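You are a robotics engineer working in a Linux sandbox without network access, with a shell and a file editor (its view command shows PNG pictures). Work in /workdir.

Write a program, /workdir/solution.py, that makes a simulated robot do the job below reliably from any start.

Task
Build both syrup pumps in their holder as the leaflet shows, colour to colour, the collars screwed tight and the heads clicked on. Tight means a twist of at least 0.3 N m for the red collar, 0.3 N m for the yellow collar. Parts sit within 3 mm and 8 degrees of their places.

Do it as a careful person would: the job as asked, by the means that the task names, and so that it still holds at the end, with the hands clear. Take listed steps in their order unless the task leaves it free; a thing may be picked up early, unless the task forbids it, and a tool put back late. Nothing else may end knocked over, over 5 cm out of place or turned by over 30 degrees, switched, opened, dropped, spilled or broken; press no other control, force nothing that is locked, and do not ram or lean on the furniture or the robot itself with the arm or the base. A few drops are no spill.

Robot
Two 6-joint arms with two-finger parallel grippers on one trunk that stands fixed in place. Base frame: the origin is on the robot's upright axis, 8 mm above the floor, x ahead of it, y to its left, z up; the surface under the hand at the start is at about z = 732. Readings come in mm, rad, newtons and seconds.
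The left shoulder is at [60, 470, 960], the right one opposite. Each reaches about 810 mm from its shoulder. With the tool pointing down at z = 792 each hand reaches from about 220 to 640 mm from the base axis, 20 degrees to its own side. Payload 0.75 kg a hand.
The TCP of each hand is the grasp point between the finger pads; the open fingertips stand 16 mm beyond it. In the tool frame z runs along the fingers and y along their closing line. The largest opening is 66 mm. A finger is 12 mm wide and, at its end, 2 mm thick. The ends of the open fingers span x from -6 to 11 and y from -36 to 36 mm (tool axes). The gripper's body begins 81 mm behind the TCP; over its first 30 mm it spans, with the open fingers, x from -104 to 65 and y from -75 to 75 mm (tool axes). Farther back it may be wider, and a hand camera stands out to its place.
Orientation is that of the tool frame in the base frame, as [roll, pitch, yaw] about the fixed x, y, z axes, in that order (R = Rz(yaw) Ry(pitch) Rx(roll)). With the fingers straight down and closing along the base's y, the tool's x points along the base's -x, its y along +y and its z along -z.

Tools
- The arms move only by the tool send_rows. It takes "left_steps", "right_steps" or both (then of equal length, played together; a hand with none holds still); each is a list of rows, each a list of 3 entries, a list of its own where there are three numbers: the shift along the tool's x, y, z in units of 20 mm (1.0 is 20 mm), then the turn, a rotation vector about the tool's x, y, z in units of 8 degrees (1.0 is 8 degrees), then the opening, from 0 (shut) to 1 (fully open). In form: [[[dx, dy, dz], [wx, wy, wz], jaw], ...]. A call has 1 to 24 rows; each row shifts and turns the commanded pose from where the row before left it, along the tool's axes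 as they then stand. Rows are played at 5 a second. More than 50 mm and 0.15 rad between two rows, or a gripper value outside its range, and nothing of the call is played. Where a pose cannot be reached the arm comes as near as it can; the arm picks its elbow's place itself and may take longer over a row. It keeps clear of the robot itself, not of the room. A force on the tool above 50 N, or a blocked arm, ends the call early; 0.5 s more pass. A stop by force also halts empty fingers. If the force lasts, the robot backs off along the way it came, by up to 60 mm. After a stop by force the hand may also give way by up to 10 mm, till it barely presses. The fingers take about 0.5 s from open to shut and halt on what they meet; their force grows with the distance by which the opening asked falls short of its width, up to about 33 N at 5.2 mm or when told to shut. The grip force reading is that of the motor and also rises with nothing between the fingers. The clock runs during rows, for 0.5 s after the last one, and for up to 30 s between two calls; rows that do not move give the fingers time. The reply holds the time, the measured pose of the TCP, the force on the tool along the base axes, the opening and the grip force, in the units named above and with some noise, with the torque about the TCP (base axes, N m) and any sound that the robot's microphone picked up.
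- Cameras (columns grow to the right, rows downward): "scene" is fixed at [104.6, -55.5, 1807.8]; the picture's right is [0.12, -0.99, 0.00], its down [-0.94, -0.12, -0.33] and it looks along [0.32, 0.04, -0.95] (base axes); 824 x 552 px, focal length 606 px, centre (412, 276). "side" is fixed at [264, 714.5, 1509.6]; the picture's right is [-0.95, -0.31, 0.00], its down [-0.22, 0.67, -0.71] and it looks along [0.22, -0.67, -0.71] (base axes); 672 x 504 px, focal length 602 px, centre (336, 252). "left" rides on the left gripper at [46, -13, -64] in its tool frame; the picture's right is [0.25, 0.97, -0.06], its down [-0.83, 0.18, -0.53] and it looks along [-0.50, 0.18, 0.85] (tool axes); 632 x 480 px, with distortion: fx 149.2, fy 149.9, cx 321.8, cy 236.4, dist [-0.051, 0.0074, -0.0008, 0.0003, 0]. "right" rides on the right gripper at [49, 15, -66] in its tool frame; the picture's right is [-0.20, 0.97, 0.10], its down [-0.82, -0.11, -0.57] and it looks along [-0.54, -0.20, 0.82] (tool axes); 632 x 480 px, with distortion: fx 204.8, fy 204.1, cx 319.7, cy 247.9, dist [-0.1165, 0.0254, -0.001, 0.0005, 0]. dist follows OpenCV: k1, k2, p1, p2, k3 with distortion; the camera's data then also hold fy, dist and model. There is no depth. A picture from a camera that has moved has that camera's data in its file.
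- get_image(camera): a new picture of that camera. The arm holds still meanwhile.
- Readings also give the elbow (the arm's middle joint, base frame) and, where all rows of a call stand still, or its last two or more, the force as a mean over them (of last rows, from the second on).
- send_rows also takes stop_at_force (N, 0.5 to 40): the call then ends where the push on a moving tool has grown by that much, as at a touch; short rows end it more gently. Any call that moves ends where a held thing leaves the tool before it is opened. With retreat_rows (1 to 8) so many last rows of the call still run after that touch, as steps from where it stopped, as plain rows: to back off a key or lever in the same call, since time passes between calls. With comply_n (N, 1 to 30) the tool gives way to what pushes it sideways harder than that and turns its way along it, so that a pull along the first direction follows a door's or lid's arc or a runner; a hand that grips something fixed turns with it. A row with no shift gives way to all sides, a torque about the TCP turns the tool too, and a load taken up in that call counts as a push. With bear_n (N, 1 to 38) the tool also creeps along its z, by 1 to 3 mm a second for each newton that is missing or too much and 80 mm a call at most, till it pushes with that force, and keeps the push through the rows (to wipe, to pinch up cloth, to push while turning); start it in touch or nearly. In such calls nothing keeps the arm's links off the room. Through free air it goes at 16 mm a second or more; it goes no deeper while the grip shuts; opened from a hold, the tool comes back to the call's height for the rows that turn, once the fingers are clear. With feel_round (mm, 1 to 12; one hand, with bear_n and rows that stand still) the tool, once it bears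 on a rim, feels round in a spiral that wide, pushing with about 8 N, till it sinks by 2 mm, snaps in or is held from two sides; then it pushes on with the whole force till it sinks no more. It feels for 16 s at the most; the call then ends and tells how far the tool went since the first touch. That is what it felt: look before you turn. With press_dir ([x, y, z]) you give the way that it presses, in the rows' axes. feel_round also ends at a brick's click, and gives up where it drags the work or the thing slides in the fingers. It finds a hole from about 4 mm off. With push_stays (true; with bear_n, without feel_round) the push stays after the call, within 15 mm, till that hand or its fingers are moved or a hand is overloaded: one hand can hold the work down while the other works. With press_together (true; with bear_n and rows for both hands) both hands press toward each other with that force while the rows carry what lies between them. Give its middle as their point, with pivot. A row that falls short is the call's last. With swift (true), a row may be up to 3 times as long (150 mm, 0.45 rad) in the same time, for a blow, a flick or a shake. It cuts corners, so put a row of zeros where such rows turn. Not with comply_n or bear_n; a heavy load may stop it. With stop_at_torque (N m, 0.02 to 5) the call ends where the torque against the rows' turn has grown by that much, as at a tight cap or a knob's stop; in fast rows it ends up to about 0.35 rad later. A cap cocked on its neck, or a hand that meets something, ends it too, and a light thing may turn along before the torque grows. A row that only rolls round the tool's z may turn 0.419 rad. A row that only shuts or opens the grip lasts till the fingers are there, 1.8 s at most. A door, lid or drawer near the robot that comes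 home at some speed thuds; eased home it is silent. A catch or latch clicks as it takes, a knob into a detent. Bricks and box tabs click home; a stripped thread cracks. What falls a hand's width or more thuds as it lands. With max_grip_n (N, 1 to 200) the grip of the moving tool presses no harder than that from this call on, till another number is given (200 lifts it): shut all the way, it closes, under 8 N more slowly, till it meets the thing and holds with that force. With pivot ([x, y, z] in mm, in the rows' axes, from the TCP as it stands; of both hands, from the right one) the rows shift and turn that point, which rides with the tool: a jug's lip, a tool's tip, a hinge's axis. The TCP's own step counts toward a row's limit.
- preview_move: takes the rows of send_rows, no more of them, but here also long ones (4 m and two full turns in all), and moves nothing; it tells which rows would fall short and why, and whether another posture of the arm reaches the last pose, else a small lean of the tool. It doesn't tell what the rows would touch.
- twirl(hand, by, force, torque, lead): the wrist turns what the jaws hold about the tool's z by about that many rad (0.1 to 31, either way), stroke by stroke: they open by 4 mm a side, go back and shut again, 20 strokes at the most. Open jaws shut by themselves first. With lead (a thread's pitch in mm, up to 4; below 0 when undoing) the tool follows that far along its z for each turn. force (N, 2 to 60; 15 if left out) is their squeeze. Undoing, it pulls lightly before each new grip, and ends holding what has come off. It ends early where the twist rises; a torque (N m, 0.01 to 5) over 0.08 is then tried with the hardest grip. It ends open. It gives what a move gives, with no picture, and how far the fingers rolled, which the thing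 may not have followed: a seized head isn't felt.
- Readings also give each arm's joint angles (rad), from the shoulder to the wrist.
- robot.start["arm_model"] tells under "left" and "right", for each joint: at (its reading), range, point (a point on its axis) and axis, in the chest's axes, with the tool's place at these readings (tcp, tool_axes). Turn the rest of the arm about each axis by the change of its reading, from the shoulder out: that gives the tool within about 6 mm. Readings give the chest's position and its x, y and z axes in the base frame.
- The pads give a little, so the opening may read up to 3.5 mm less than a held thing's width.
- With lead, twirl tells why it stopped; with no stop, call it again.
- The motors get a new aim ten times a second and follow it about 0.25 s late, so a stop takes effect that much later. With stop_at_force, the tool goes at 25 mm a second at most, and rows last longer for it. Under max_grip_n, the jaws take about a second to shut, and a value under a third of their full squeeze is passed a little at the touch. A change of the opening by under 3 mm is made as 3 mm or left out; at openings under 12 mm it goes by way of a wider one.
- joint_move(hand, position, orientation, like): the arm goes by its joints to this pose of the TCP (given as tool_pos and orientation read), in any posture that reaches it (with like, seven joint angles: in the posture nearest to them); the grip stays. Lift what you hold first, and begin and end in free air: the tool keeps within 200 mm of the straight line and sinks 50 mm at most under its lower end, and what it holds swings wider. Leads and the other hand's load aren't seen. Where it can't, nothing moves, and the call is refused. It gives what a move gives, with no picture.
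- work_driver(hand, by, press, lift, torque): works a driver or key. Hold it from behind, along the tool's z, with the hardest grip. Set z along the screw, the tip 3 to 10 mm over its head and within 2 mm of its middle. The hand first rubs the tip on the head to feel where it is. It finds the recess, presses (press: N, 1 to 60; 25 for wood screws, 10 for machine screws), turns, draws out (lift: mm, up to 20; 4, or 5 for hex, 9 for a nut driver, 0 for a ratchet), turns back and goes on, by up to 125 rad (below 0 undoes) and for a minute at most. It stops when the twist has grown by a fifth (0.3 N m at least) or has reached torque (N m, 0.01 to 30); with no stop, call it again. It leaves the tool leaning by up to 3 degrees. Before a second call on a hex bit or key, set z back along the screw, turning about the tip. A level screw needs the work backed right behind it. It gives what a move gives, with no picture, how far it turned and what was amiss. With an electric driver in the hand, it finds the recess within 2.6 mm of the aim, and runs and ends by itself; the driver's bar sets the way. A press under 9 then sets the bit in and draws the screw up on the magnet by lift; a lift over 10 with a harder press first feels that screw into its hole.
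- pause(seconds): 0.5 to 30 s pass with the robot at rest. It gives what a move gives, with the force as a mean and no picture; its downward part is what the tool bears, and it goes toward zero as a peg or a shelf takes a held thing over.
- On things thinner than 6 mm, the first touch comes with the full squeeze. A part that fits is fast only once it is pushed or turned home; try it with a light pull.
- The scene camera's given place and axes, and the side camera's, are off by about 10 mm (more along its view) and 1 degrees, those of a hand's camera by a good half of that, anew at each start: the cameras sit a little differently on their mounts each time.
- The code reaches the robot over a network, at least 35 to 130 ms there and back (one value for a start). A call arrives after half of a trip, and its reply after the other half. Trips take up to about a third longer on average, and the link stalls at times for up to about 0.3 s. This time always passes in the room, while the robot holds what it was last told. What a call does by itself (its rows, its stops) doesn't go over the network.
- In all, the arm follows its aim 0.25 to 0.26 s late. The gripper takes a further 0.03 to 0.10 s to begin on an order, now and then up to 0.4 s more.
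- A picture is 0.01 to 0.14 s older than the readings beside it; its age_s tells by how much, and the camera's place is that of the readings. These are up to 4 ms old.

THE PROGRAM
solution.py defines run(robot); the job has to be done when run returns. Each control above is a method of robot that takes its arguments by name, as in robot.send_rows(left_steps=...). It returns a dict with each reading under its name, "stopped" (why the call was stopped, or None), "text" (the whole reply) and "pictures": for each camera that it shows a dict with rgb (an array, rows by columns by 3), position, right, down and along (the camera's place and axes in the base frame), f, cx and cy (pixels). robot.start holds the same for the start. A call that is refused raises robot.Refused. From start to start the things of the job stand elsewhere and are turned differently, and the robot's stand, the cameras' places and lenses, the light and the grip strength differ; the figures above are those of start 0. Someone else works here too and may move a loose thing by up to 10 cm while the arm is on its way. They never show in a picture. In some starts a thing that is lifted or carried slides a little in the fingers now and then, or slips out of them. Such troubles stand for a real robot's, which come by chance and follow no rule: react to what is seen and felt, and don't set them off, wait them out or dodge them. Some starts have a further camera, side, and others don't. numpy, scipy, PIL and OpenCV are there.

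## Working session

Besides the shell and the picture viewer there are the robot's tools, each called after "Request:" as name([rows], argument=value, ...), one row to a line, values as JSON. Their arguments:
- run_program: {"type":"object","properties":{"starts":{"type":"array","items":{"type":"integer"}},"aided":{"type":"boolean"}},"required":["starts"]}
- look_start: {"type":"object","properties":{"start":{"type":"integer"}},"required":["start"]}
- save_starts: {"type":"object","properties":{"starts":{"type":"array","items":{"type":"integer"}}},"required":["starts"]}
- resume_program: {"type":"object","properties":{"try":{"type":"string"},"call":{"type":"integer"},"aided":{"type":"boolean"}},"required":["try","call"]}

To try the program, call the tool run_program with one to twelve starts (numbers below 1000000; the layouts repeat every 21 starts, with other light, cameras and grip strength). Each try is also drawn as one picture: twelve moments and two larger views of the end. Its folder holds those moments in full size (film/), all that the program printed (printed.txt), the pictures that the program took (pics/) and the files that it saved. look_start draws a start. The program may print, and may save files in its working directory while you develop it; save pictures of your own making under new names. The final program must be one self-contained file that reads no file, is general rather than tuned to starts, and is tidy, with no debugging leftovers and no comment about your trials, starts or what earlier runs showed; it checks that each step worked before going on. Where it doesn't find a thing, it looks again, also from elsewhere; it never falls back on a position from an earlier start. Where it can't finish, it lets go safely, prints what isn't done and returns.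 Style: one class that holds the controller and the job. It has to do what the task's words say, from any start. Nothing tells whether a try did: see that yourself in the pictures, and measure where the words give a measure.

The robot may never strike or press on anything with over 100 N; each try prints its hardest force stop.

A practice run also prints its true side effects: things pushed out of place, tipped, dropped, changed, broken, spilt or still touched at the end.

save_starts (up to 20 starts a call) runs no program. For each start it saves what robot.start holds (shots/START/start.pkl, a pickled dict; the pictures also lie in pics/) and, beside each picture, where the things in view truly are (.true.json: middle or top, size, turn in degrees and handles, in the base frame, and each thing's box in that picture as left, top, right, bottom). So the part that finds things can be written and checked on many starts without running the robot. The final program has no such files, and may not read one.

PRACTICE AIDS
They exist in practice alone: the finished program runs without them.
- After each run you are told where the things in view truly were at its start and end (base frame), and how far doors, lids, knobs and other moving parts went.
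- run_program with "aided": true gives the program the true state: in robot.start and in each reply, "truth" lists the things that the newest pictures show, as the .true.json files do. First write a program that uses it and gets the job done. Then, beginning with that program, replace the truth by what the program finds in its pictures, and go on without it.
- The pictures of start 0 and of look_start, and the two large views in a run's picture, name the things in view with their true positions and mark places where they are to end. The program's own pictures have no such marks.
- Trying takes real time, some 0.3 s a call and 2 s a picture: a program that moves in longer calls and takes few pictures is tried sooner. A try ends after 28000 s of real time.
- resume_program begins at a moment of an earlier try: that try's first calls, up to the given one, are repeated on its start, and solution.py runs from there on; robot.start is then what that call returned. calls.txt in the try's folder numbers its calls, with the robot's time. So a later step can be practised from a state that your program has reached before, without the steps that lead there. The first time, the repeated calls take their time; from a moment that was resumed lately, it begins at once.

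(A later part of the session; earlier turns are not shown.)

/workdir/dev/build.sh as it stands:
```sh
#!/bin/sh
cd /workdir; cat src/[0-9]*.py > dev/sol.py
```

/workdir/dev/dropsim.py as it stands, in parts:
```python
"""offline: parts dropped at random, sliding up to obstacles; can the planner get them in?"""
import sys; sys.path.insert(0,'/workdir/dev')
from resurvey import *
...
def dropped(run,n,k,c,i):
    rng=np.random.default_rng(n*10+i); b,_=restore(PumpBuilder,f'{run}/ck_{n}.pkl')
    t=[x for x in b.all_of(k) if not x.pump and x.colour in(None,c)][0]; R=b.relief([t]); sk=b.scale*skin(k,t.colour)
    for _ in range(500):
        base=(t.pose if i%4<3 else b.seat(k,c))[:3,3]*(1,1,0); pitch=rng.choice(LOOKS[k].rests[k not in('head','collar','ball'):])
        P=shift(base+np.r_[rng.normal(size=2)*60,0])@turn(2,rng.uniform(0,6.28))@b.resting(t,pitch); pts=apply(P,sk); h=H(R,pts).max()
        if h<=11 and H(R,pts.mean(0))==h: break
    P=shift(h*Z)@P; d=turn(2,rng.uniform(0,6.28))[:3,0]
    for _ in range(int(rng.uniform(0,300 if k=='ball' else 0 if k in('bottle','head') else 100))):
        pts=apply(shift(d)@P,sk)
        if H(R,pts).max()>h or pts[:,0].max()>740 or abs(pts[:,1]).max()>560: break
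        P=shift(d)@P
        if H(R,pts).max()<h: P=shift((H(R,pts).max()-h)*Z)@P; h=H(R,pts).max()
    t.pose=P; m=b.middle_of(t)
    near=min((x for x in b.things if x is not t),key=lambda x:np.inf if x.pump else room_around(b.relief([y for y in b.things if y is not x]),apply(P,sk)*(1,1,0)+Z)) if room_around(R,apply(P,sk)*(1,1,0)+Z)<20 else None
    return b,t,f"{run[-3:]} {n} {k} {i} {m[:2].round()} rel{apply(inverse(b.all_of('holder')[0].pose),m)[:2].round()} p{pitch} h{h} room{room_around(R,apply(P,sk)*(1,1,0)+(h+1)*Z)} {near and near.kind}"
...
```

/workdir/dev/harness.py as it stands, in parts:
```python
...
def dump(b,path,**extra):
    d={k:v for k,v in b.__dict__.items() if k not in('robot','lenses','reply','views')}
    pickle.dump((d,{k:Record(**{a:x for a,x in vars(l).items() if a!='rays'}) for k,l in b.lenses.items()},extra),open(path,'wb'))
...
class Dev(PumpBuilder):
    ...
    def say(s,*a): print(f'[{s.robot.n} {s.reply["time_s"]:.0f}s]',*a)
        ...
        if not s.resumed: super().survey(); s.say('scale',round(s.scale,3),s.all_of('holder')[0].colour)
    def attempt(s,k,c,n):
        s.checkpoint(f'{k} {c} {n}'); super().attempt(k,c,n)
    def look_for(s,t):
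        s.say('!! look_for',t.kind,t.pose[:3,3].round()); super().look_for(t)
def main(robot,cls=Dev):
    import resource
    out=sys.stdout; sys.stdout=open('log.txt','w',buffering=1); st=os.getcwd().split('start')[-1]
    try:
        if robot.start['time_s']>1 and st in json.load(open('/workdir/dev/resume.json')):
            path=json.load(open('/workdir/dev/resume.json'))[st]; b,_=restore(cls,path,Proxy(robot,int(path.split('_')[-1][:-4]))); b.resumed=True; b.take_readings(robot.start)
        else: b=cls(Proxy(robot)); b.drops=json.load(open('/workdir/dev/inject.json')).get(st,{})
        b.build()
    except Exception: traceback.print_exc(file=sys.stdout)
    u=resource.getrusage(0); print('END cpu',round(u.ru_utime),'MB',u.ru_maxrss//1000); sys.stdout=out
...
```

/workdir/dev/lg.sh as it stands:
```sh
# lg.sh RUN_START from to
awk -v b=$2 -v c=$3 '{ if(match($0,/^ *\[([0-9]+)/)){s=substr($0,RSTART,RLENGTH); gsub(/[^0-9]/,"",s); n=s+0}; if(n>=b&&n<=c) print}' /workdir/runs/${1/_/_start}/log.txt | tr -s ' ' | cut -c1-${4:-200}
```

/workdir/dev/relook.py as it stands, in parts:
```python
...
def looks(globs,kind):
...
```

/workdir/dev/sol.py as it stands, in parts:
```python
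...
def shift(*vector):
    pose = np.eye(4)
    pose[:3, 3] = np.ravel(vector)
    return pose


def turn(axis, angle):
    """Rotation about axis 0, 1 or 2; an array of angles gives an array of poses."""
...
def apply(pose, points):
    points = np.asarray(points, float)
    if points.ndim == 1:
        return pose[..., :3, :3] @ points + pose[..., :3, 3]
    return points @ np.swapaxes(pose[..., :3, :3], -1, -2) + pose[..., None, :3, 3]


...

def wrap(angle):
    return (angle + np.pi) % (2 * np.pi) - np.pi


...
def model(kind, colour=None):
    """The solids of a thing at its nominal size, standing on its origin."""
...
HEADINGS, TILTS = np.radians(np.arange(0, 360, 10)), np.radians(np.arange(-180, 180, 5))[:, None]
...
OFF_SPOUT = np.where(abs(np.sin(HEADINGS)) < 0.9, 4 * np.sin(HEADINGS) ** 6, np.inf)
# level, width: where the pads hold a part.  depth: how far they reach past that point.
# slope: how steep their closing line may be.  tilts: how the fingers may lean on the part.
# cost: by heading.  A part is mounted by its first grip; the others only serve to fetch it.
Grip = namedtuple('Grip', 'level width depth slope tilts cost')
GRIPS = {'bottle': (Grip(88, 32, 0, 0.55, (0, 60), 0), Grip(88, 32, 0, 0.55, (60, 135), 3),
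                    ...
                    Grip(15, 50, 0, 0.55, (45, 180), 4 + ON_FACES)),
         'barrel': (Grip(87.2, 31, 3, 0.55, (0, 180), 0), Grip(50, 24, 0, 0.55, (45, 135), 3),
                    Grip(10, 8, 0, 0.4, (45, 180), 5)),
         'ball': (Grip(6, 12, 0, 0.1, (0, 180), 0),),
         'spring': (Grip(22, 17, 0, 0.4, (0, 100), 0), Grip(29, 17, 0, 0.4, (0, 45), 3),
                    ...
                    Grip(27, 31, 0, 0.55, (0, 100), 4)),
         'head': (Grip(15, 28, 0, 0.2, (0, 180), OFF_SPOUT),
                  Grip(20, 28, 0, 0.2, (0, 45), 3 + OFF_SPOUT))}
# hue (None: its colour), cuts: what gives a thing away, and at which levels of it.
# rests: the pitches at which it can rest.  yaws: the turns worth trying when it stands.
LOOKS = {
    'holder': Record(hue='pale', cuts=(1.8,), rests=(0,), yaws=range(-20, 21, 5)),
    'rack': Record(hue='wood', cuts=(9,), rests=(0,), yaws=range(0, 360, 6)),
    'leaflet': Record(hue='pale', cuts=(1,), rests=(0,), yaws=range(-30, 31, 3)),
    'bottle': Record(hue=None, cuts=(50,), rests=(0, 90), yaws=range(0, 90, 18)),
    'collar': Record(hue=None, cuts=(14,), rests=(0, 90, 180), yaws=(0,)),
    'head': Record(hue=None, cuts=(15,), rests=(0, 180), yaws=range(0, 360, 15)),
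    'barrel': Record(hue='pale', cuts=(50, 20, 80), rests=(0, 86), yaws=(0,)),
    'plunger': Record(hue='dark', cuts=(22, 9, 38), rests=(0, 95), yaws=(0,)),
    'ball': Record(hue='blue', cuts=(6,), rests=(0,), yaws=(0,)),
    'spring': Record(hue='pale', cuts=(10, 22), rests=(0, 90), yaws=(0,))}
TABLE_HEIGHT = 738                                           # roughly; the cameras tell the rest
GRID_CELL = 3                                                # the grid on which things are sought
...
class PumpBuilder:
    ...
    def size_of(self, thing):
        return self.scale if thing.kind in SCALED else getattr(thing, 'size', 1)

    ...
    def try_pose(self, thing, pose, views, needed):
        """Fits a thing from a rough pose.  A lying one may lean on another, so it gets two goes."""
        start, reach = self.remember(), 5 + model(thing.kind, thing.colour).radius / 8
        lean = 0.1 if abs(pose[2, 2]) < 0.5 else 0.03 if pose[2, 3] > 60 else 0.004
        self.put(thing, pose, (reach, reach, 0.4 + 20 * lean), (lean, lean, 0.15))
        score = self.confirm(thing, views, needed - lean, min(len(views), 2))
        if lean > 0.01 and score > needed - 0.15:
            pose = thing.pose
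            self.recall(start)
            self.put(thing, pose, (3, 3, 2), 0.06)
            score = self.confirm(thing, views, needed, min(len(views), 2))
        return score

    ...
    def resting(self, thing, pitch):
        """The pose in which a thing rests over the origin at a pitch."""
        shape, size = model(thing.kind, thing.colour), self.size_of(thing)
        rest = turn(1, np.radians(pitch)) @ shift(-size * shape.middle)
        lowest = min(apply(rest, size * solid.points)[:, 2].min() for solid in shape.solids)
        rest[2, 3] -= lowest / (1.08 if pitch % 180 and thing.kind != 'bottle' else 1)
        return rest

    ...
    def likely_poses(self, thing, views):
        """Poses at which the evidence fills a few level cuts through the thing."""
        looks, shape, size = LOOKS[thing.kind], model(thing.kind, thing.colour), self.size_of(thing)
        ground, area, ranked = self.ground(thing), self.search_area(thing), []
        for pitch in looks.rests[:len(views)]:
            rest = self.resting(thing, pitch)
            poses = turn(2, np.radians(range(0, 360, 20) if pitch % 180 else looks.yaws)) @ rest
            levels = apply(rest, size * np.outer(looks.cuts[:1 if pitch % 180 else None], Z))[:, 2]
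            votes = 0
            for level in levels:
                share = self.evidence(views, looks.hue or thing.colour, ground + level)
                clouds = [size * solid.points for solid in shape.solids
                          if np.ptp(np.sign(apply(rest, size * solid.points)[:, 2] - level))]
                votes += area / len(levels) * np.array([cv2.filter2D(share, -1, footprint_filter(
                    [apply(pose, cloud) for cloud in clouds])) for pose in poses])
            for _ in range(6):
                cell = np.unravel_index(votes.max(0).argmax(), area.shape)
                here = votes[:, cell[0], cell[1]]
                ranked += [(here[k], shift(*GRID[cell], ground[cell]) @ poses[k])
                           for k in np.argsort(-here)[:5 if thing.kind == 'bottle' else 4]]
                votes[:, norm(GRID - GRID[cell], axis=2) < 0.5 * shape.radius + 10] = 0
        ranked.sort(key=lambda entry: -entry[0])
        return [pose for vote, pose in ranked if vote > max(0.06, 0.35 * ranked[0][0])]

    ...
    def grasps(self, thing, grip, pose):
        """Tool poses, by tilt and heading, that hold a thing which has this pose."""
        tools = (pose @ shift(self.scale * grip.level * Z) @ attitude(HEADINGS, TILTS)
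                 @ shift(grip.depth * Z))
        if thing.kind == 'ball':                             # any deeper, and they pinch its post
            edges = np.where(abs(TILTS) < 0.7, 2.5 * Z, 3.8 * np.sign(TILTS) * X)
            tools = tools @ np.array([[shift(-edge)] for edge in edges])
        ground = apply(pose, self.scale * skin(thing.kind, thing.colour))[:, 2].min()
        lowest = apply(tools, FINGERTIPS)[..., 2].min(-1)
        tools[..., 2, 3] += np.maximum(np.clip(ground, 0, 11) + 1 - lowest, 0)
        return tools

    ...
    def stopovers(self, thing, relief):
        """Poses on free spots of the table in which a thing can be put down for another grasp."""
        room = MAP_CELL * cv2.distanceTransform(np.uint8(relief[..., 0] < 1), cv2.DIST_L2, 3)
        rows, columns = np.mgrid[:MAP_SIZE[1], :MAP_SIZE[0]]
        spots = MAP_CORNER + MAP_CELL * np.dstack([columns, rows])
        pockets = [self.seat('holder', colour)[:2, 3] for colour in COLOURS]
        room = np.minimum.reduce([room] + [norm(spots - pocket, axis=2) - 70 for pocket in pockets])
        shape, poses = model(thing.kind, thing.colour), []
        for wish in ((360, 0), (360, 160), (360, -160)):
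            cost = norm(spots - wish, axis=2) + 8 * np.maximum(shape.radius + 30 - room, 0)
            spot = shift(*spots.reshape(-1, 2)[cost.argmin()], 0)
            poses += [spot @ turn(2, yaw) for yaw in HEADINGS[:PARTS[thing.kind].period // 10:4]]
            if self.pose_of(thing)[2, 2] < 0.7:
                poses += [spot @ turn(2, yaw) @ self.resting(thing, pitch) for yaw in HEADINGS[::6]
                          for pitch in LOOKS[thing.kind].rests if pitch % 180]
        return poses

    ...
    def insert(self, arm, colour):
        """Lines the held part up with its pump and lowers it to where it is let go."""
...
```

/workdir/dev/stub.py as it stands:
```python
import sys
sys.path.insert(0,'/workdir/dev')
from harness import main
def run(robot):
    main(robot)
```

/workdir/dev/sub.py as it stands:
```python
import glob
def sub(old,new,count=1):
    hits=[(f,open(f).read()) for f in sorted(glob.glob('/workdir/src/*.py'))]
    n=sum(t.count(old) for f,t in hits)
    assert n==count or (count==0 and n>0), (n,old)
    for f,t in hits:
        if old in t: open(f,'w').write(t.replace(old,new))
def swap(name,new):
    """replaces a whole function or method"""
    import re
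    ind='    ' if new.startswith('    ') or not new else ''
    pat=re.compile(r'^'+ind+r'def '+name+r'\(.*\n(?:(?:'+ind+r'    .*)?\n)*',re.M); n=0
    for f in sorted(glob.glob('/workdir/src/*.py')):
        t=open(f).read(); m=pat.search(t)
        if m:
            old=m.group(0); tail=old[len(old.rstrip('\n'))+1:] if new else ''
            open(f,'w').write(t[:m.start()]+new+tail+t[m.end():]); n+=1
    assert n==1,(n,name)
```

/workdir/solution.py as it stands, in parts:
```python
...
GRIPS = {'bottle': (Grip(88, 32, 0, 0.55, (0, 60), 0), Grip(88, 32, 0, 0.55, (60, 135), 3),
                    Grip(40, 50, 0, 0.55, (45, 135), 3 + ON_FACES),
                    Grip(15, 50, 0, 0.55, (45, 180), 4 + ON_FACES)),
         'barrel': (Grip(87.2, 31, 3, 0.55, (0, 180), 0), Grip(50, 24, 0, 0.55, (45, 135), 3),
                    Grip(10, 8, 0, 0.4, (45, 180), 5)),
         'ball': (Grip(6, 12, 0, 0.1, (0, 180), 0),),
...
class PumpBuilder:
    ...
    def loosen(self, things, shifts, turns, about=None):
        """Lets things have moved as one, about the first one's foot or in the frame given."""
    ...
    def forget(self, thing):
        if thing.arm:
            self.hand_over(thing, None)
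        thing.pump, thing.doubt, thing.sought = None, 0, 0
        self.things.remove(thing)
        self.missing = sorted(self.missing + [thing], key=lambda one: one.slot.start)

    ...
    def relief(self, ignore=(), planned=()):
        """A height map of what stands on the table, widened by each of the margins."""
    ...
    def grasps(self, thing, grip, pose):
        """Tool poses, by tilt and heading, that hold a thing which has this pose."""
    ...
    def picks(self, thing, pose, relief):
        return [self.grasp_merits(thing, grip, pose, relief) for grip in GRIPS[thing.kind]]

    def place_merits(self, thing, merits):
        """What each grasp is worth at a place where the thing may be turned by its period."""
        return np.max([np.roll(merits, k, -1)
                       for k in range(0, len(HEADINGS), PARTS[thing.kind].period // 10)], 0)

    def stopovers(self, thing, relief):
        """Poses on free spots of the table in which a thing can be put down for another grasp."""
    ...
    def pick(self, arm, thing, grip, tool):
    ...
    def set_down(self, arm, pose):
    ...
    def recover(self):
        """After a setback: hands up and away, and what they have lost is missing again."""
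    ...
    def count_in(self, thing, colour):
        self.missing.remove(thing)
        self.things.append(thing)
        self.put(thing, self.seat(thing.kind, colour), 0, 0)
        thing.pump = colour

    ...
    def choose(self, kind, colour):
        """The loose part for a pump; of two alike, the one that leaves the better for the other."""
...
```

```bash
cd /workdir && sed -n 40,127p src/20_shapes.py; grep -n "def hand_pieces" -A12 src/*.py | cut -d- -f3-
```

```text
                         shift(y * Y) @ turn(2, k * np.pi / 2)) for k in range(4)]
        solids.append(block((-29.7, y - 26.7, 8.2), (-29.4, y + 26.7, 28.9), colour))
    return solids


@lru_cache(None)
def model(kind, colour=None):
    """The solids of a thing at its nominal size, standing on its origin."""
    if kind == 'holder':
        solids = holder_solids(colour)
    elif kind == 'leaflet':
        solids = [block((0, -210, z), (2, 210, z + 34), 'white', turn(1, 0.52))
                  for z in range(0, 306, 34)] + [block((0, -210, 0), (192, 210, 2), 'white')]
    elif kind == 'rack':
        solids = [block((-115, -35, 0), (115, 35, 9.8), 'wood'),
                  tube(5.5, 10, 20.7, 'wood', 0, shift(85 * X)),
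                  tube(5, 10, 18, 'wood', 0, shift(30 * X)),
                  tube(13, 10, 18, 'wood', 10, shift(-25 * X)),
                  tube(11, 10, 34, 'wood', 5, shift(-85 * X))]
    elif kind == 'bottle':
        shoulder = np.r_[corners((-25, -25, 73.1), (25, 25, 75.6)),
                         corners((-14, -14, 78), (14, 14, 78.4))]
        solids = [block((-25, -25, 0), (25, 25, 34.4), 'white'),
                  block((-25, -25, 34.4), (25, 25, 73.1), colour), hull(shoulder, 'white'),
                  tube(15.9, 76, 94, 'white', 12.7), tube(12.7, 76, 78.6, 'hole')]
    elif kind == 'barrel':
        solids = [tube(3.9, 0, 35.3, 'milk'), tube(11.7, 35.3, 86.2, 'milk', 9.8),
                  tube(15.5, 86.2, 88.2, 'milk', 9.8), tube(12, 88.2, 98, 'milk', 9.8),
                  hull(np.r_[tube(3.7, 29, 30, 'milk').points,
                             tube(11, 35.5, 36, 'milk').points], 'milk')]
    elif kind == 'ball':
        solids = [sphere(6, 'blue')]
    elif kind == 'spring':
        solids = [tube(8.2, 0, 29.5, 'steel', 6.8)]
    elif kind == 'plunger':
        solids = [tube(8.4, 0, 12.4, 'black'), tube(4.9, 12.4, 42.3, 'black'),
                  tube(3.5, 42.3, 52, 'black')]
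    elif kind == 'collar':
        solids = [tube(20.1, 0, 15, colour, 16.6), tube(20.1, 15, 17.3, colour, 12.8),
                  tube(15.5, 17.3, 28, colour, 12.8), tube(13, 25, 28, colour),
                  tube(5.2, 24.9, 28.1, 'hole')]
    elif kind == 'head':
        spout = shift(15.6 * Z) @ turn(1, -np.pi / 2)
        solids = [tube(10.5, 0, 13, colour), tube(14, 13, 20, colour), tube(12.4, 20, 22, colour),
                  tube(3.5, 10, 32.5, colour, 0, spout),
                  tube(3.5, 0, 9, colour, 0, spout @ shift(31.5 * Z) @ turn(1, -0.62))]
    elif kind == 'finger':
        solids = [hull(np.r_[corners((-1.5, 0, 15.7), (8.5, 1.7, 15.8)),
                             corners((-25.1, 6.5, -50), (21.5, 31, -49.9))] * (1, colour, 1),
                       'robot')]
    elif kind == 'knuckle':
        solids = [hull(np.r_[corners((-18, 4, -28), (18, 24, -27.9)),
                             corners((-27, 7, -80), (23, 34, -42)),
                             corners((-27, 7, -80), (29, 30, -53))] * (1, colour, 1), 'robot')]
    elif kind == 'palm':
        solids = [block((-38, -75, -111), (38, 75, -78), 'robot'),
                  block((-115, -27, -150), (-30, 27, -103), 'robot'),
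                  block((-38, -38, -235), (38, 38, -111), 'robot')]
    elif kind == 'camera':
        solids = [block((-28, -16, -38), (21, 16, -4), 'robot')]
    elif kind == 'forearm':
        solids = [block((-40, -42, -42), (FOREARM, 42, 42), 'robot')]
    else:
        raise ValueError(kind)
    points = np.vstack([solid.points for solid in solids])
    middle = (points.min(0) + points.max(0)) / 2
    return Record(solids=solids, middle=middle, radius=norm(points - middle, axis=1).max(),
                  box=corners(points.min(0), points.max(0)))


def chords(points, count):
    """Points along all straight lines between the given ones."""
    first, second = np.triu_indices(len(points), 1)
    share = np.linspace(0, 1, count)[:, None, None]
    return (points[first] * share + points[second] * (1 - share)).reshape(-1, 3)


@lru_cache(None)
def skin(kind, colour=None):
    """A thinned cloud of points over a model, its corners included."""
    shape = model(kind, colour)
    points = np.vstack([solid.points for solid in shape.solids]
                       + [chords(solid.points, 25) for solid in shape.solids])
    cell = 3 if kind == 'finger' else np.clip(shape.radius / 4, 4, 30)
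    keep = np.unique(np.round(points / cell), axis=0, return_index=True)[1]
    return points[np.union1d(keep, np.arange(len(shape.solids[0].points)))]


src/40_estimate.py:161:    def hand_pieces(self, arm, width):
        """(kind, side, pose in the tool's frame) of the pieces of a hand."""
        return [(kind, side, shift(side * width / 2 * Y))
                for kind in ('finger', 'knuckle') for side in (1, -1)] + [
            ('palm', None, np.eye(4)), ('camera', None, shift(self.mounts[arm.hand].pose[:3, 3]))]

    def robot_pieces(self, view):
        pieces = []
        for hand, arm in self.arms.items():
            links = link_poses(view.joints[hand])
            listed = self.hand_pieces(arm, view.widths[hand])
            listed.append(('forearm', None, inverse(links[-1]) @ links[2]))
            pieces += [Record(slot=(hand, kind, side), kind=kind, colour=side, pose=pose, arm=arm)
```

```bash
cd /workdir && export OPENBLAS_NUM_THREADS=1 && python - <<'E'
import sys; sys.path.insert(0,'/workdir/dev')
from sub import sub, swap
t=open('/workdir/src/35_tables.py').read()
a=t.index("# hue (None: its colour)"); b=t.index("TABLE_HEIGHT =")
t=t[:a]+'''# hue (None: its colour), cuts: what gives a thing away, and at which levels of it.
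# yaws: the turns worth trying when it stands.  fallen: the pitches and rolls at which it can lie.
Looks = namedtuple('Looks', 'hue cuts yaws fallen', defaults=[(0,), ()])
LOOKS = {'holder': Looks('pale', (1.8,), range(-20, 21, 5)),
         'rack': Looks('wood', (9,), range(0, 360, 6)),
         'leaflet': Looks('pale', (1,), range(-30, 31, 3)),
         'bottle': Looks(None, (50,), range(0, 90, 18), [(90, 0)]),
         'collar': Looks(None, (14,), fallen=[(90, 0), (180, 0)]),
         'head': Looks(None, (15,), range(0, 360, 15), [(90, 110), (90, -110), (180, 0)]),
         'barrel': Looks('pale', (50, 20, 80), fallen=[(86, 0)]),
         'plunger': Looks('dark', (22, 9, 38), fallen=[(95, 0)]),
         'ball': Looks('blue', (6,)),
         'spring': Looks('pale', (10, 22), fallen=[(90, 0)])}
'''+t[b:]
open('/workdir/src/35_tables.py','w').write(t)
swap('resting','''    def resting_poses(self, thing):
        """The poses in which a thing can rest over the origin, the upright one first."""
        shape, size, poses = model(thing.kind, thing.colour), self.size_of(thing), []
        for pitch, roll in np.radians([(0, 0), *LOOKS[thing.kind].fallen]):
            pose = turn(1, pitch) @ turn(2, roll) @ shift(-size * shape.middle)
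            lowest = min(apply(pose, size * solid.points)[:, 2].min() for solid in shape.solids)
            rounded = lies(pose) and thing.kind != 'bottle'
            poses.append(shift(-lowest / (1.08 if rounded else 1) * Z) @ pose)
        return poses
''')
sub("""        for pitch in looks.rests[:len(views)]:
            rest = self.resting(thing, pitch)
            poses = turn(2, np.radians(range(0, 360, 20) if pitch % 180 else looks.yaws)) @ rest
            levels = apply(rest, size * np.outer(looks.cuts[:1 if pitch % 180 else None], Z))[:, 2]
""","""        for rest in self.resting_poses(thing)[:1 if len(views) == 1 else None]:
            poses = turn(2, np.radians(range(0, 360, 20) if lies(rest) else looks.yaws)) @ rest
            levels = apply(rest, size * np.outer(looks.cuts[:1 if lies(rest) else None], Z))[:, 2]
""")
sub("""                poses += [spot @ turn(2, yaw) @ self.resting(thing, pitch) for yaw in HEADINGS[::6]
                          for pitch in LOOKS[thing.kind].rests if pitch % 180]
""","""                poses += [spot @ turn(2, yaw) @ rest for yaw in HEADINGS[::6]
                          for rest in filter(lies, self.resting_poses(thing))]
""")
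sub("""def wrap(angle):""","""def lies(pose):
    return abs(pose[2, 2]) < 0.5


def wrap(angle):""")
sub("lean = 0.1 if abs(pose[2, 2]) < 0.5 else","lean = 0.1 if lies(pose) else")
sub("""         'head': (Grip(15, 28, 0, 0.2, (0, 180), OFF_SPOUT),
                  Grip(20, 28, 0, 0.2, (0, 45), 3 + OFF_SPOUT))}""","""         'head': (Grip(15, 28, 0, 0.55, (0, 180), OFF_SPOUT),
                  Grip(20, 28, 0, 0.55, (0, 45), 3 + OFF_SPOUT),
                  Grip(4, 21, 0, 0.55, (100, 180), 3))}""")
sub("""         'ball': (Grip(6, 12, 0, 0.1, (0, 180), 0),),""","""         'ball': (Grip(6, 12, 0, 0.1, (0, 180), 0), Grip(6, 12, 3 * X, 0.1, (0, 40), 3),
                  Grip(6, 12, -3 * X, 0.1, (0, 40), 3)),""")
sub("Grip(87.2, 31, 3, 0.55","Grip(87.2, 31, 3 * Z, 0.55")
sub("'level width depth slope tilts cost'","'level width offset slope tilts cost'")
sub("depth: how far they reach past that point.","offset: theirs from there, in the tool's axes.")
sub("@ shift(grip.depth * Z))","@ shift(grip.offset))")
s=open('/workdir/dev/dropsim.py').read()
s=s.replace("pitch=rng.choice(LOOKS[k].rests[k not in('head','collar','ball'):])","RP=b.resting_poses(t); pitch=rng.integers(int(k not in('head','collar','ball')),len(RP))").replace("b.resting(t,pitch)","RP[pitch]")
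open('/workdir/dev/dropsim.py','w').write(s)
E
sh dev/build.sh; awk 'length>100' dev/sol.py; grep -n "depth\b" dev/sol.py | head -4; time SHOW=12 python dev/dropsim.py ball head
```

```text
350:    depth = np.maximum(points[..., 2], 0.01)
351:    x, y = points[..., 0] / depth, points[..., 1] / depth
422:        depth = gap / slope
423:        depth[~(depth > 0)] = np.inf
ball 48 ok 36 [(1, 33), (2, 2), (3, 1)]
   t87 197 ball 1 [570. 44.] rel[49. 43.] p0 h0 room0 holder -infl
   t89 171 ball 1 [764. -64.] rel[ 218. -102.] p0 h0 room10 leaflet -infl
   t89 207 ball 0 [ 702. -140.] rel[ 160. -181.] p0 h10 room0 rack -infl
   t90 189 ball 0 [714. -44.] rel[218. -87.] p0 h0 room0 leaflet -infl
   t91 198 ball 1 [706. -94.] rel[ 199. -188.] p0 h0 room32 None -infl
   t91 225 ball 1 [629. 13.] rel[132. -74.] p0 h0 room32 None -infl
   t92 223 ball 1 [733. 42.] rel[197. -9.] p0 h0 room16 leaflet -infl
   t93 194 ball 1 [607. -8.] rel[ 99. -92.] p0 h0 room0 leaflet -infl
   t95 190 ball 1 [689. -77.] rel[ 202. -275.] p0 h0 room32 None -infl
   t95 217 ball 0 [734. 24.] rel[ 239. -170.] p0 h0 room4 leaflet -infl
   t95 217 ball 1 [680. 28.] rel[ 185. -170.] p0 h0 room24 None -infl
   t97 194 ball 0 [ 668. -110.] rel[188. -92.] p0 h0 room0 leaflet -infl
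head 48 ok 45 [(1, 12), (2, 23), (3, 10)]
   106 716 head 0 [408. -66.] rel[-98. -48.] p1 h0 room24 None -62rg4L -61rL -61rL -61rL
   t88 734 head 0 [264. 469.] rel[-179. 397.] p2 h0 room32 None -63lg4L -62lL -62lL -62lL
   t96 739 head 0 [546. -81.] rel[ 23. -148.] p3 h0 room16 holder -infl
real	3m33.571s
user	6m51.876s
sys	0m2.593s
```

```bash
cd /workdir && export OPENBLAS_NUM_THREADS=1 && python - <<'E'
import sys; sys.path.insert(0,'/workdir/dev')
from sub import sub
sub("Grip(20, 28, 0, 0.55, (0, 45), 3 + OFF_SPOUT)","Grip(20, 28, 0, 0.55, (0, 60), 3 + OFF_SPOUT)")
s=open('dev/harness.py').read()
s=s.replace("""    def attempt(s,k,c,n):
""","""    def upset(s,t,idx):
        R=s.relief([t]); picks=s.picks(t,t.pose,R); opts=[]; rest=s.resting_poses(t)[idx]
        for spot in {tuple(p[:3,3]) for p in s.stopovers(t,R) if p[2,2]>.9}:
            for yaw in HEADINGS[::3]:
                pose=shift(spot)@turn(2,yaw)@rest
                opts+=[(h+s.place_merits(t,th),g,pose) for g,h,th in zip(GRIPS[t.kind],picks,s.picks(t,pose,R))]
        m,g,pose=max(opts,key=lambda o:o[0].max()); s.say('!! UPSET',t.colour,idx,m.max())
        if m.max()==-np.inf: return
        a,*gr=np.unravel_index(m.argmax(),m.shape); a=list(s.arms.values())[a]
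        s.pick(a,t,g,s.grasps(t,g,t.pose)[tuple(gr)]); s.set_down(a,pose); s.say('!! NOW',t.pose[2,:3].round(2),'wanted',pose[2,:3].round(2))
        if t in s.things: s.forget(t)
        s.look_for(t); s.say('!! FOUND',t in s.things,t.pose[2,:3].round(2))
    def attempt(s,k,c,n):
        for idx in s.drops.pop(f'upset {k} {c}',[]):
            try: s.upset(s.choose(k,c),idx)
            except RuntimeError as e: print('!! upset failed',e); s.recover()
""")
open('dev/harness.py','w').write(s)
import json
json.dump({"126":{"upset head red":[1],"upset head yellow":[2,3]},
 "127":{"upset head red":[2],"upset head yellow":[1,3]},
 "128":{"upset head red":[1,3],"head":[]},
 "129":{"head":[0.3,0,0.25,0.4]},
 "130":{"head":[0.5,0.2,0.35]},
 "131":{"head":[0.25,0.45],"ball":[0.15]}},open('dev/inject.json','w'))
E
sh dev/build.sh; cp dev/stub.py solution.py
```

```text
(no output)
```

Request:
run_program(starts=[126,127,128,129,130,131], aided=true)

```text
start 126: the program ran to its end; ended at 1666 s after 1002 calls; force stops 0; side effects: none; picture: runs/052_start126/film.png
truly, at the start (base frame, mm): strawberry bottle middle [446.0, 54.0, 782.0], turned 113.0 degrees; pump barrel middle [659.0, 68.0, 784.0], turned 47.0 degrees; valve ball middle [486.0, 160.0, 759.0], turned -78.0 degrees; pump spring middle [620.0, 426.0, 748.0], turned 113.0 degrees; pump plunger middle [516.0, 41.0, 764.0], turned 22.0 degrees; mango bottle middle [405.0, -358.0, 782.0], turned -138.0 degrees; pump barrel middle [462.0, -70.0, 784.0], turned -32.0 degrees; pump spring middle [619.0, -150.0, 748.0], turned 10.0 degrees; pump plunger middle [395.0, -467.0, 760.0], turned 13.0 degrees; red collar middle [639.0, -48.0, 747.0], turned -132.0 degrees; red pump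 head middle [347.0, -28.0, 744.0], turned 29.0 degrees; yellow collar middle [405.0, -144.0, 747.0], turned -14.0 degrees; yellow pump head middle [594.0, 312.0, 744.0], turned 87.0 degrees; drying rack middle [467.0, 247.0, 750.0], turned -78.0 degrees
truly, at the end (base frame, mm): strawberry bottle middle [522.0, 26.0, 786.0], turned 84.0 degrees; pump barrel middle [522.0, 26.0, 796.0], turned 15.0 degrees; valve ball middle [522.0, 26.0, 788.0], turned -36.0 degrees; pump spring middle [522.0, 26.0, 813.0], turned 121.0 degrees; pump plunger middle [521.0, 26.0, 856.0], turned 15.0 degrees; mango bottle middle [511.0, -79.0, 786.0], turned -96.0 degrees; pump barrel middle [512.0, -79.0, 796.0], turned -34.0 degrees; pump spring middle [511.0, -79.0, 813.0], turned 5.0 degrees; pump plunger middle [512.0, -79.0, 856.0], turned -26.0 degrees; red collar middle [522.0, 26.0, 837.0], turned -84.0 degrees; red pump head middle [507.0, 28.0, 884.0], turned -97.0 degrees; yellow collar middle [511.0, -79.0, 837.0], turned -31.0 degrees; yellow pump head middle [497.0, -77.0, 884.0], turned -97.0 degrees; drying rack middle [467.0, 248.0, 750.0], turned -77.0 degrees

start 127: the program ran to its end; ended at 1273 s after 818 calls; force stops 0; side effects: none; picture: runs/052_start127/film.png
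truly, at the start (base frame, mm): strawberry bottle middle [451.0, 210.0, 795.0], turned 5.0 degrees; pump barrel middle [500.0, 324.0, 797.0], turned 1.0 degrees; valve ball middle [570.0, 154.0, 772.0], turned -116.0 degrees; pump spring middle [533.0, 413.0, 761.0], turned -178.0 degrees; pump plunger middle [415.0, 128.0, 773.0], turned 13.0 degrees; mango bottle middle [377.0, -530.0, 795.0], turned 2.0 degrees; pump barrel middle [612.0, -251.0, 797.0], turned -127.0 degrees; valve ball middle [490.0, -215.0, 772.0], turned -90.0 degrees; pump spring middle [632.0, 40.0, 761.0], turned 121.0 degrees; pump plunger middle [348.0, -346.0, 773.0], turned 149.0 degrees; red collar middle [658.0, 145.0, 760.0], turned 152.0 degrees; red pump head middle [315.0, -102.0, 757.0], turned 60.0 degrees; yellow collar middle [735.0, -407.0, 760.0], turned -1.0 degrees; yellow pump head middle [405.0, -69.0, 757.0], turned -154.0 degrees; drying rack middle [490.0, -306.0, 763.0], turned -90.0 degrees; drying rack middle [611.0, 235.0, 763.0], turned -116.0 degrees
truly, at the end (base frame, mm): strawberry bottle middle [521.0, 20.0, 800.0], turned -7.0 degrees; pump barrel middle [521.0, 20.0, 810.0], turned -66.0 degrees; valve ball middle [521.0, 20.0, 802.0], turned -126.0 degrees; pump spring middle [521.0, 20.0, 827.0], turned 107.0 degrees; pump plunger middle [521.0, 20.0, 871.0], turned -31.0 degrees; mango bottle middle [509.0, -86.0, 800.0], turned 83.0 degrees; pump barrel middle [509.0, -85.0, 810.0], turned -106.0 degrees; pump spring middle [509.0, -85.0, 827.0], turned 160.0 degrees; pump plunger middle [510.0, -86.0, 871.0], turned 75.0 degrees; red collar middle [521.0, 20.0, 852.0], turned 141.0 degrees; red pump head middle [506.0, 21.0, 900.0], turned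 -97.0 degrees; yellow collar middle [509.0, -86.0, 852.0], turned 33.0 degrees; yellow pump head middle [495.0, -84.0, 899.0], turned -97.0 degrees; drying rack middle [490.0, -307.0, 763.0], turned -90.0 degrees

start 128: the program ran to its end; ended at 1184 s after 794 calls; force stops 0; side effects: none; picture: runs/052_start128/film.png
truly, at the start (base frame, mm): strawberry bottle middle [628.0, 373.0, 779.0], turned -38.0 degrees; pump barrel middle [503.0, 412.0, 781.0], turned 11.0 degrees; valve ball middle [508.0, 133.0, 757.0], turned -78.0 degrees; pump spring middle [695.0, 183.0, 746.0], turned 70.0 degrees; pump plunger middle [348.0, 352.0, 758.0], turned -30.0 degrees; mango bottle middle [316.0, -261.0, 779.0], turned -70.0 degrees; pump barrel middle [572.0, -288.0, 791.0], turned 84.0 degrees; valve ball middle [609.0, -232.0, 757.0], turned -113.0 degrees; pump spring middle [578.0, -146.0, 746.0], turned 29.0 degrees; pump plunger middle [631.0, -150.0, 758.0], turned -130.0 degrees; red collar middle [287.0, 203.0, 745.0], turned -140.0 degrees; red pump head middle [580.0, -28.0, 742.0], turned 150.0 degrees; yellow collar middle [374.0, 17.0, 745.0], turned 37.0 degrees; yellow pump head middle [444.0, -164.0, 742.0], turned 50.0 degrees; drying rack middle [490.0, 217.0, 748.0], turned -78.0 degrees; drying rack middle [576.0, -311.0, 748.0], turned -113.0 degrees
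truly, at the end (base frame, mm): strawberry bottle middle [498.0, 27.0, 783.0], turned -85.0 degrees; pump barrel middle [498.0, 26.0, 793.0], turned -66.0 degrees; pump spring middle [498.0, 27.0, 809.0], turned 41.0 degrees; pump plunger middle [498.0, 26.0, 851.0], turned -125.0 degrees; mango bottle middle [506.0, -74.0, 783.0], turned -87.0 degrees; pump barrel middle [505.0, -74.0, 793.0], turned 108.0 degrees; pump spring middle [505.0, -74.0, 809.0], turned 48.0 degrees; pump plunger middle [505.0, -73.0, 851.0], turned -117.0 degrees; red collar middle [498.0, 27.0, 832.0], turned 43.0 degrees; red pump head middle [485.0, 26.0, 878.0], turned -86.0 degrees; yellow collar middle [506.0, -74.0, 832.0], turned 60.0 degrees; yellow pump head middle [492.0, -74.0, 877.0], turned -86.0 degrees

start 129: the program ran to its end; ended at 1619 s after 893 calls; force stops 0; side effects: none; picture: runs/052_start129/film.png
truly, at the start (base frame, mm): strawberry bottle middle [358.0, 122.0, 799.0], turned -21.0 degrees; pump barrel middle [563.0, 433.0, 801.0], turned -19.0 degrees; valve ball middle [593.0, 138.0, 776.0], turned -96.0 degrees; pump spring middle [413.0, 209.0, 765.0], turned -98.0 degrees; pump plunger middle [500.0, 359.0, 777.0], turned -28.0 degrees; mango bottle middle [488.0, -220.0, 799.0], turned 54.0 degrees; pump barrel middle [494.0, -303.0, 801.0], turned 129.0 degrees; valve ball middle [609.0, -175.0, 776.0], turned -73.0 degrees; pump spring middle [409.0, -249.0, 765.0], turned 19.0 degrees; pump plunger middle [682.0, -344.0, 787.0], turned 1.0 degrees; red collar middle [609.0, -19.0, 764.0], turned 32.0 degrees; red pump head middle [367.0, 5.0, 761.0], turned -123.0 degrees; yellow collar middle [415.0, -411.0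, 764.0], turned 68.0 degrees; yellow pump head middle [460.0, 302.0, 761.0], turned 38.0 degrees; drying rack middle [603.0, 226.0, 767.0], turned -96.0 degrees; drying rack middle [634.0, -260.0, 767.0], turned -73.0 degrees
truly, at the end (base frame, mm): strawberry bottle middle [522.0, 49.0, 803.0], turned 2.0 degrees; pump barrel middle [522.0, 50.0, 813.0], turned -76.0 degrees; pump spring middle [522.0, 50.0, 830.0], turned -145.0 degrees; pump plunger middle [522.0, 49.0, 873.0], turned -115.0 degrees; mango bottle middle [526.0, -56.0, 803.0], turned 92.0 degrees; pump barrel middle [525.0, -56.0, 813.0], turned -178.0 degrees; valve ball middle [525.0, -56.0, 805.0], turned -20.0 degrees; pump spring middle [525.0, -55.0, 830.0], turned 62.0 degrees; pump plunger middle [525.0, -55.0, 873.0], turned 29.0 degrees; red collar middle [522.0, 49.0, 854.0], turned -105.0 degrees; red pump head middle [189.0, -79.0, 760.0], turned 120.0 degrees; yellow collar middle [526.0, -56.0, 854.0], turned -173.0 degrees; yellow pump head middle [460.0, 302.0, 761.0], turned 38.0 degrees

start 130: the program ran to its end; ended at 1490 s after 916 calls; force stops 0; side effects: none; picture: runs/052_start130/film.png
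truly, at the start (base frame, mm): strawberry bottle middle [310.0, 298.0, 779.0], turned 16.0 degrees; pump barrel middle [390.0, 170.0, 781.0], turned -108.0 degrees; valve ball middle [457.0, 285.0, 758.0], turned -83.0 degrees; pump spring middle [575.0, 332.0, 748.0], turned 48.0 degrees; pump plunger middle [438.0, 307.0, 769.0], turned 14.0 degrees; mango bottle middle [353.0, -298.0, 779.0], turned -103.0 degrees; pump barrel middle [679.0, -257.0, 781.0], turned 79.0 degrees; valve ball middle [515.0, -136.0, 758.0], turned -74.0 degrees; pump spring middle [657.0, -158.0, 748.0], turned -37.0 degrees; pump plunger middle [557.0, 102.0, 759.0], turned -114.0 degrees; red collar middle [414.0, -99.0, 747.0], turned 7.0 degrees; red pump head middle [318.0, 18.0, 745.0], turned -179.0 degrees; yellow collar middle [620.0, -105.0, 747.0], turned -94.0 degrees; yellow pump head middle [327.0, 430.0, 745.0], turned 33.0 degrees; drying rack middle [447.0, 365.0, 750.0], turned -83.0 degrees; drying rack middle [538.0, -214.0, 750.0], turned -74.0 degrees
truly, at the end (base frame, mm): strawberry bottle middle [477.0, 137.0, 783.0], turned 5.0 degrees; pump barrel middle [477.0, 136.0, 792.0], turned -105.0 degrees; pump spring middle [478.0, 136.0, 808.0], turned 27.0 degrees; pump plunger middle [477.0, 136.0, 847.0], turned -16.0 degrees; mango bottle middle [486.0, 41.0, 783.0], turned 6.0 degrees; pump barrel middle [487.0, 42.0, 792.0], turned 106.0 degrees; valve ball middle [487.0, 42.0, 785.0], turned -44.0 degrees; pump spring middle [487.0, 41.0, 808.0], turned 5.0 degrees; pump plunger middle [486.0, 42.0, 847.0], turned -161.0 degrees; red collar middle [477.0, 137.0, 830.0], turned 31.0 degrees; red pump head middle [465.0, 135.0, 873.0], turned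 -84.0 degrees; yellow collar middle [486.0, 41.0, 830.0], turned -88.0 degrees; yellow pump head middle [473.0, 40.0, 873.0], turned -84.0 degrees; drying rack middle [447.0, 366.0, 750.0], turned -83.0 degrees

start 131: the program ran to its end; ended at 1790 s after 1070 calls; force stops 0; side effects: none; picture: runs/052_start131/film.png
truly, at the start (base frame, mm): strawberry bottle middle [389.0, 389.0, 782.0], turned 128.0 degrees; pump barrel middle [727.0, 142.0, 784.0], turned 68.0 degrees; valve ball middle [729.0, 255.0, 760.0], turned -83.0 degrees; pump spring middle [565.0, 469.0, 749.0], turned 34.0 degrees; pump plunger middle [607.0, 460.0, 760.0], turned 144.0 degrees; mango bottle middle [524.0, -207.0, 782.0], turned -4.0 degrees; pump barrel middle [651.0, -77.0, 784.0], turned -3.0 degrees; valve ball middle [712.0, -169.0, 760.0], turned -108.0 degrees; pump spring middle [540.0, -422.0, 749.0], turned -109.0 degrees; pump plunger middle [437.0, 95.0, 760.0], turned -142.0 degrees; red collar middle [376.0, -23.0, 748.0], turned 113.0 degrees; red pump head middle [474.0, 216.0, 745.0], turned 144.0 degrees; yellow collar middle [305.0, -330.0, 748.0], turned 11.0 degrees; yellow pump head middle [451.0, -87.0, 745.0], turned -153.0 degrees
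truly, at the end (base frame, mm): strawberry bottle middle [564.0, 88.0, 786.0], turned 176.0 degrees; pump barrel middle [565.0, 88.0, 797.0], turned 0.0 degrees; pump spring middle [565.0, 89.0, 814.0], turned 34.0 degrees; pump plunger middle [564.0, 88.0, 856.0], turned 120.0 degrees; mango bottle middle [558.0, -16.0, 786.0], turned 85.0 degrees; pump barrel middle [557.0, -16.0, 797.0], turned 21.0 degrees; valve ball middle [557.0, -16.0, 788.0], turned -104.0 degrees; pump spring middle [558.0, -16.0, 814.0], turned -160.0 degrees; pump plunger middle [558.0, -16.0, 856.0], turned -152.0 degrees; red collar middle [564.0, 88.0, 837.0], turned 70.0 degrees; red pump head middle [550.0, 89.0, 885.0], turned -94.0 degrees; yellow collar middle [558.0, -16.0, 837.0], turned 120.0 degrees; yellow pump head middle [544.0, -15.0, 884.0], turned -93.0 degrees
```

```bash
cd /workdir && cp dev/sol.py solution.py; for s in 126 127 128 129 130 131; do echo == $s; grep "STOP\|trying\|!! [UNFDu]\|built\|Stopped\|Error\|plan head" runs/052_start$s/log.txt | tr -s ' ' | cut -c1-100 | uniq | head -22; done
```

```text
== 126
red bottle: the collar is not where it was seen; trying again
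[776 1259s] !! UPSET red 1 -7.973532766255765
[807 1305s] !! NOW [0.28 0.96 0.06] wanted [0.34 0.94 0. ]
[828 1362s] !! FOUND True [0.24 0.94 0.22]
[828 1362s] plan head red -15.0 right tilt 44 g15 [360. 0. 0. -0. -0. -2.09] 5.8s
[854 1411s] plan head red -2.0 left tilt 25 g15 None 0.2s
[908 1479s] !! UPSET yellow 2 -7.632205290419717
[937 1528s] !! NOW [ 0.33 -0.94 0. ] wanted [ 0.34 -0.94 0. ]
[957 1584s] !! FOUND True [ 0.26 -0.94 0.24]
[957 1584s] !! UPSET yellow 3 -inf
[957 1584s] plan head yellow -9.0 right tilt 38 g15 None 0.1s
Both pumps are built.
== 127
[653 994s] !! UPSET red 2 -7.574383947291427
[678 1035s] !! NOW [ 0.25 -0.96 0.11] wanted [ 0.34 -0.94 0. ]
[697 1090s] !! FOUND True [ 0.27 -0.93 0.23]
[697 1090s] plan head red -14.6 left tilt 38 g15 [360. 160. 0. 0. 0. 1.4] 6.6s
[724 1140s] plan head red -2.3 left tilt 30 g15 None 0.2s
[769 1197s] !! UPSET yellow 1 -inf
[769 1197s] !! UPSET yellow 3 -inf
[769 1197s] plan head yellow -1.6 right tilt 20 g15 None 0.2s
Both pumps are built.
== 128
[39 87s] plan head red -9.2 right tilt 25 g15 [338. -54. 0. 0. 0. -0.7] 6.6s
[694 1048s] !! UPSET red 1 -inf
[694 1048s] !! UPSET red 3 -inf
[694 1048s] plan head red -1.6 left tilt 25 g15 None 0.2s
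[740 1110s] plan head yellow -2.0 right tilt 15 g15 None 0.2s
Both pumps are built.
== 129
red bottle: the collar is not where it was seen; trying again
[681 1071s] plan head red -1.7 left tilt 20 g15 None 0.2s
[695 1095s] !! DROP head at [385.6 -3.8 113.9] ax [-1. -0.4] yaw -33 ERR [ -6.1 -0.5 -86.2] tyaw -12
red head: the held thing left the tool (test); trying again
[720 1158s] plan head red -17.1 left tilt 34 g15 [360. 160. 0. -0. -0. -2.79] 7.0s
[733 1187s] !! DROP head at [442.6 22.6 40.6] ax [ 6.7 76.7] yaw -172 ERR [-8. 6.1 -2.4] tyaw -176.0
red head: the held thing left the tool (test); trying again
[756 1245s] plan head red -63.3 right tilt 45 g15 [ 371.47 -172.69 16.59 0.95 -1.35 -0.95] 6.8s
[769 1276s] !! DROP head at [447.5 -55.2 216.5] ax [-8.5 -2.4] yaw 14 ERR [ -6.5 18.7 -166. ] tyaw -
red head: the held thing left the tool (test); trying again
Stopped: a head is not to be found. Not done: red head, yellow head
== 130
[653 976s] plan head red -0.9 left tilt 0 g15 None 0.2s
[670 1000s] !! DROP head at [385.3 62.8 134.8] ax [0.4 0.2] yaw -47 ERR [ -58.8 -53.9 -110.3] tyaw -
red head: the held thing left the tool (test); trying again
[695 1061s] plan head red -1.4 left tilt 10 g15 None 0.3s
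[706 1082s] !! DROP head at [382.7 63.1 90.4] ax [0.3 0.2] yaw -47 ERR [ 16.7 -6.2 -64.9] tyaw -137.
red head: the held thing left the tool (test); trying again
[730 1142s] plan head red -21.7 right tilt 50 g15 [347.17 -14.95 15.24 0.16 -1.87 -1.7 ] 5.9s
[742 1172s] !! DROP head at [362.5 14.6 130. ] ax [-36.1 -9. ] yaw -117 ERR [ 14.4 -10.3 -91.8] tyaw
red head: the held thing left the tool (test); trying again
[765 1229s] plan head red -25.5 right tilt 45 g4 [347.17 -14.95 15.24 0.16 -1.87 -1.7 ] 7.6s
red head: the fingers missed the head; trying again
[795 1306s] plan head red -25.2 right tilt 45 g4 [347.17 -14.96 15.24 0.16 -1.87 -1.7 ] 6.6s
[820 1356s] plan head red -8.2 left tilt 23 g15 None 0.1s
[870 1418s] plan head yellow -1.8 left tilt 21 g15 None 0.2s
Both pumps are built.
== 131
[193 339s] !! DROP ball at [729.7 261.4 58.2] ax [ 0.1 -0.2] ERR [ -2.7 -6.4 -16.5]
red ball: the held thing left the tool (test); trying again
[744 1152s] plan head red -2.1 left tilt 25 g15 None 0.2s
[773 1192s] !! DROP head at [465.4 207.3 198.4] ax [ 2. -4.1] yaw -119 ERR [ 0.7 -1.4 -170.1] tyaw 1
red head: the held thing left the tool (test); trying again
[851 1396s] plan head red -17.7 left tilt 45 g15 [360. 0. 0. 0. 0. 0.] 6.1s
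[862 1444s] !! DROP head at [343.3 277.7 340.7] ax [48.2 9.9] yaw 84 ERR [-134. 119.4 -320.9] tyaw 1
red head: the held thing left the tool (test); trying again
[885 1496s] plan head red -67.8 left tilt 50 g15 [371.49 172.71 16.63 -0.95 -1.35 0.95] 6.7s
[912 1548s] plan head red -62.1 left tilt 16 g15 [376.76 156.4 16.63 -1.43 -0.66 0.14] 6.2s
[942 1597s] plan head red -16.2 left tilt 46 g15 [360. 0. 0. -0. -0. -2.09] 5.9s
[970 1655s] plan head red -1.9 left tilt 25 g15 None 0.2s
[1021 1721s] plan head yellow -2.9 right tilt 35 g15 None 0.2s
Both pumps are built.
```

```bash
cd /workdir && export OPENBLAS_NUM_THREADS=1 && bash dev/lg.sh 052_130 766 778 130 | grep "grip\|look1"; bash dev/lg.sh 052_130 796 808 130 | grep "grip\|look1"; python - <<'E'
import sys; sys.path.insert(0,'/workdir/dev')
from sub import sub
sub("[(90, 110), (90, -110), (180, 0)]","[(77, 105), (77, -105), (180, 0)]")
s=open('dev/harness.py').read()
s=s.replace("""    def attempt(s,k,c,n):
""","""    def attempt(s,k,c,n):
        if 'fitted' in s.drops:
            for kk,cc in s.drops.pop('fitted'):
                if kk=='bottle': s.choose(kk,cc).pump=cc
                else: t=[x for x in s.missing if x.kind==kk][0]; s.count_in(t,cc); s.loosen([t],1,.01)
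            return
""")
open('dev/harness.py','w').write(s)
import json
json.dump({"113":{"fitted":[["bottle","red"],["bottle","yellow"],["barrel","red"],["barrel","yellow"],["ball","red"]]}},open('dev/inject.json','w'))
E
sh dev/build.sh; cp dev/stub.py solution.py; sed -n 288,296p runs/049_start113/calls.txt | tr '\n' ';'; python dev/dropsim.py head
```

```text
[768 1248s] look1 0.95 [0.95] head at [493.4 -81.9 21.2] ax [-0.1 -0. ] yaw -12 ERR [12.5 -5.1 1.1] tyaw -56.0 moved 0.1 0.2
[770 1250s] look1 0.91 [0.91] head at [493.2 -81.9 21.3] ax [-0.1 -0. ] yaw -13 ERR [12.6 -5.3 1. ] tyaw -56.0 moved 0.2 0.3
[774 1254s] grip 25.2 33.0
[797 1323s] look1 0.73 [0.73] head at [492.8 -89.1 21.2] ax [-0. -0.1] yaw 131 ERR [12.9 -5.9 1.1] tyaw -56.0 moved 0.3 0.7
[799 1325s] look1 0.71 [0.71] head at [492.7 -89. 21.1] ax [ 0. -0.1] yaw -168 ERR [13. -5.9 1.1] tyaw -56.0 moved 0.1 0.1
[802 1329s] grip 19.3 33.1
[804 1331s] look1 0.67 [0.67] head at [490.9 -90.9 39.8] ax [-1.3 -1.5] yaw 63 ERR [13. -5.8 0.9] tyaw -57.0 moved 1.1 1.4
288 529.9 s get_image;289 535.2 s send_rows;290 540.0 s send_rows;291 545.5 s send_rows;292 545.5 s get_image;293 550.6 s send_rows;294 550.6 s get_image;295 555.6 s send_rows;296 555.6 s get_image;head 48 ok 32 [(1, 12), (2, 16), (3, 3), (4, 1)]
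   t87 706 head 1 [403. 444.] rel[-103. 449.] p3 h0 room32 None -infl
   t88 734 head 0 [264. 469.] rel[-179. 397.] p2 h0 room32 None -61lg4L -61lg4L -61lg4L -61lg4L
   t88 734 head 1 [372. 437.] rel[-76. 353.] p3 h0 room6 rack -infl
   t90 692 head 0 [209. 76.] rel[-276. 73.] p3 h0 room4 holder -infl
   t90 692 head 1 [203. 142.] rel[-277. 139.] p3 h0 room6 holder -infl
   t90 738 head 1 [637. 4.] rel[145. -33.] p3 h0 room32 None -infl
```

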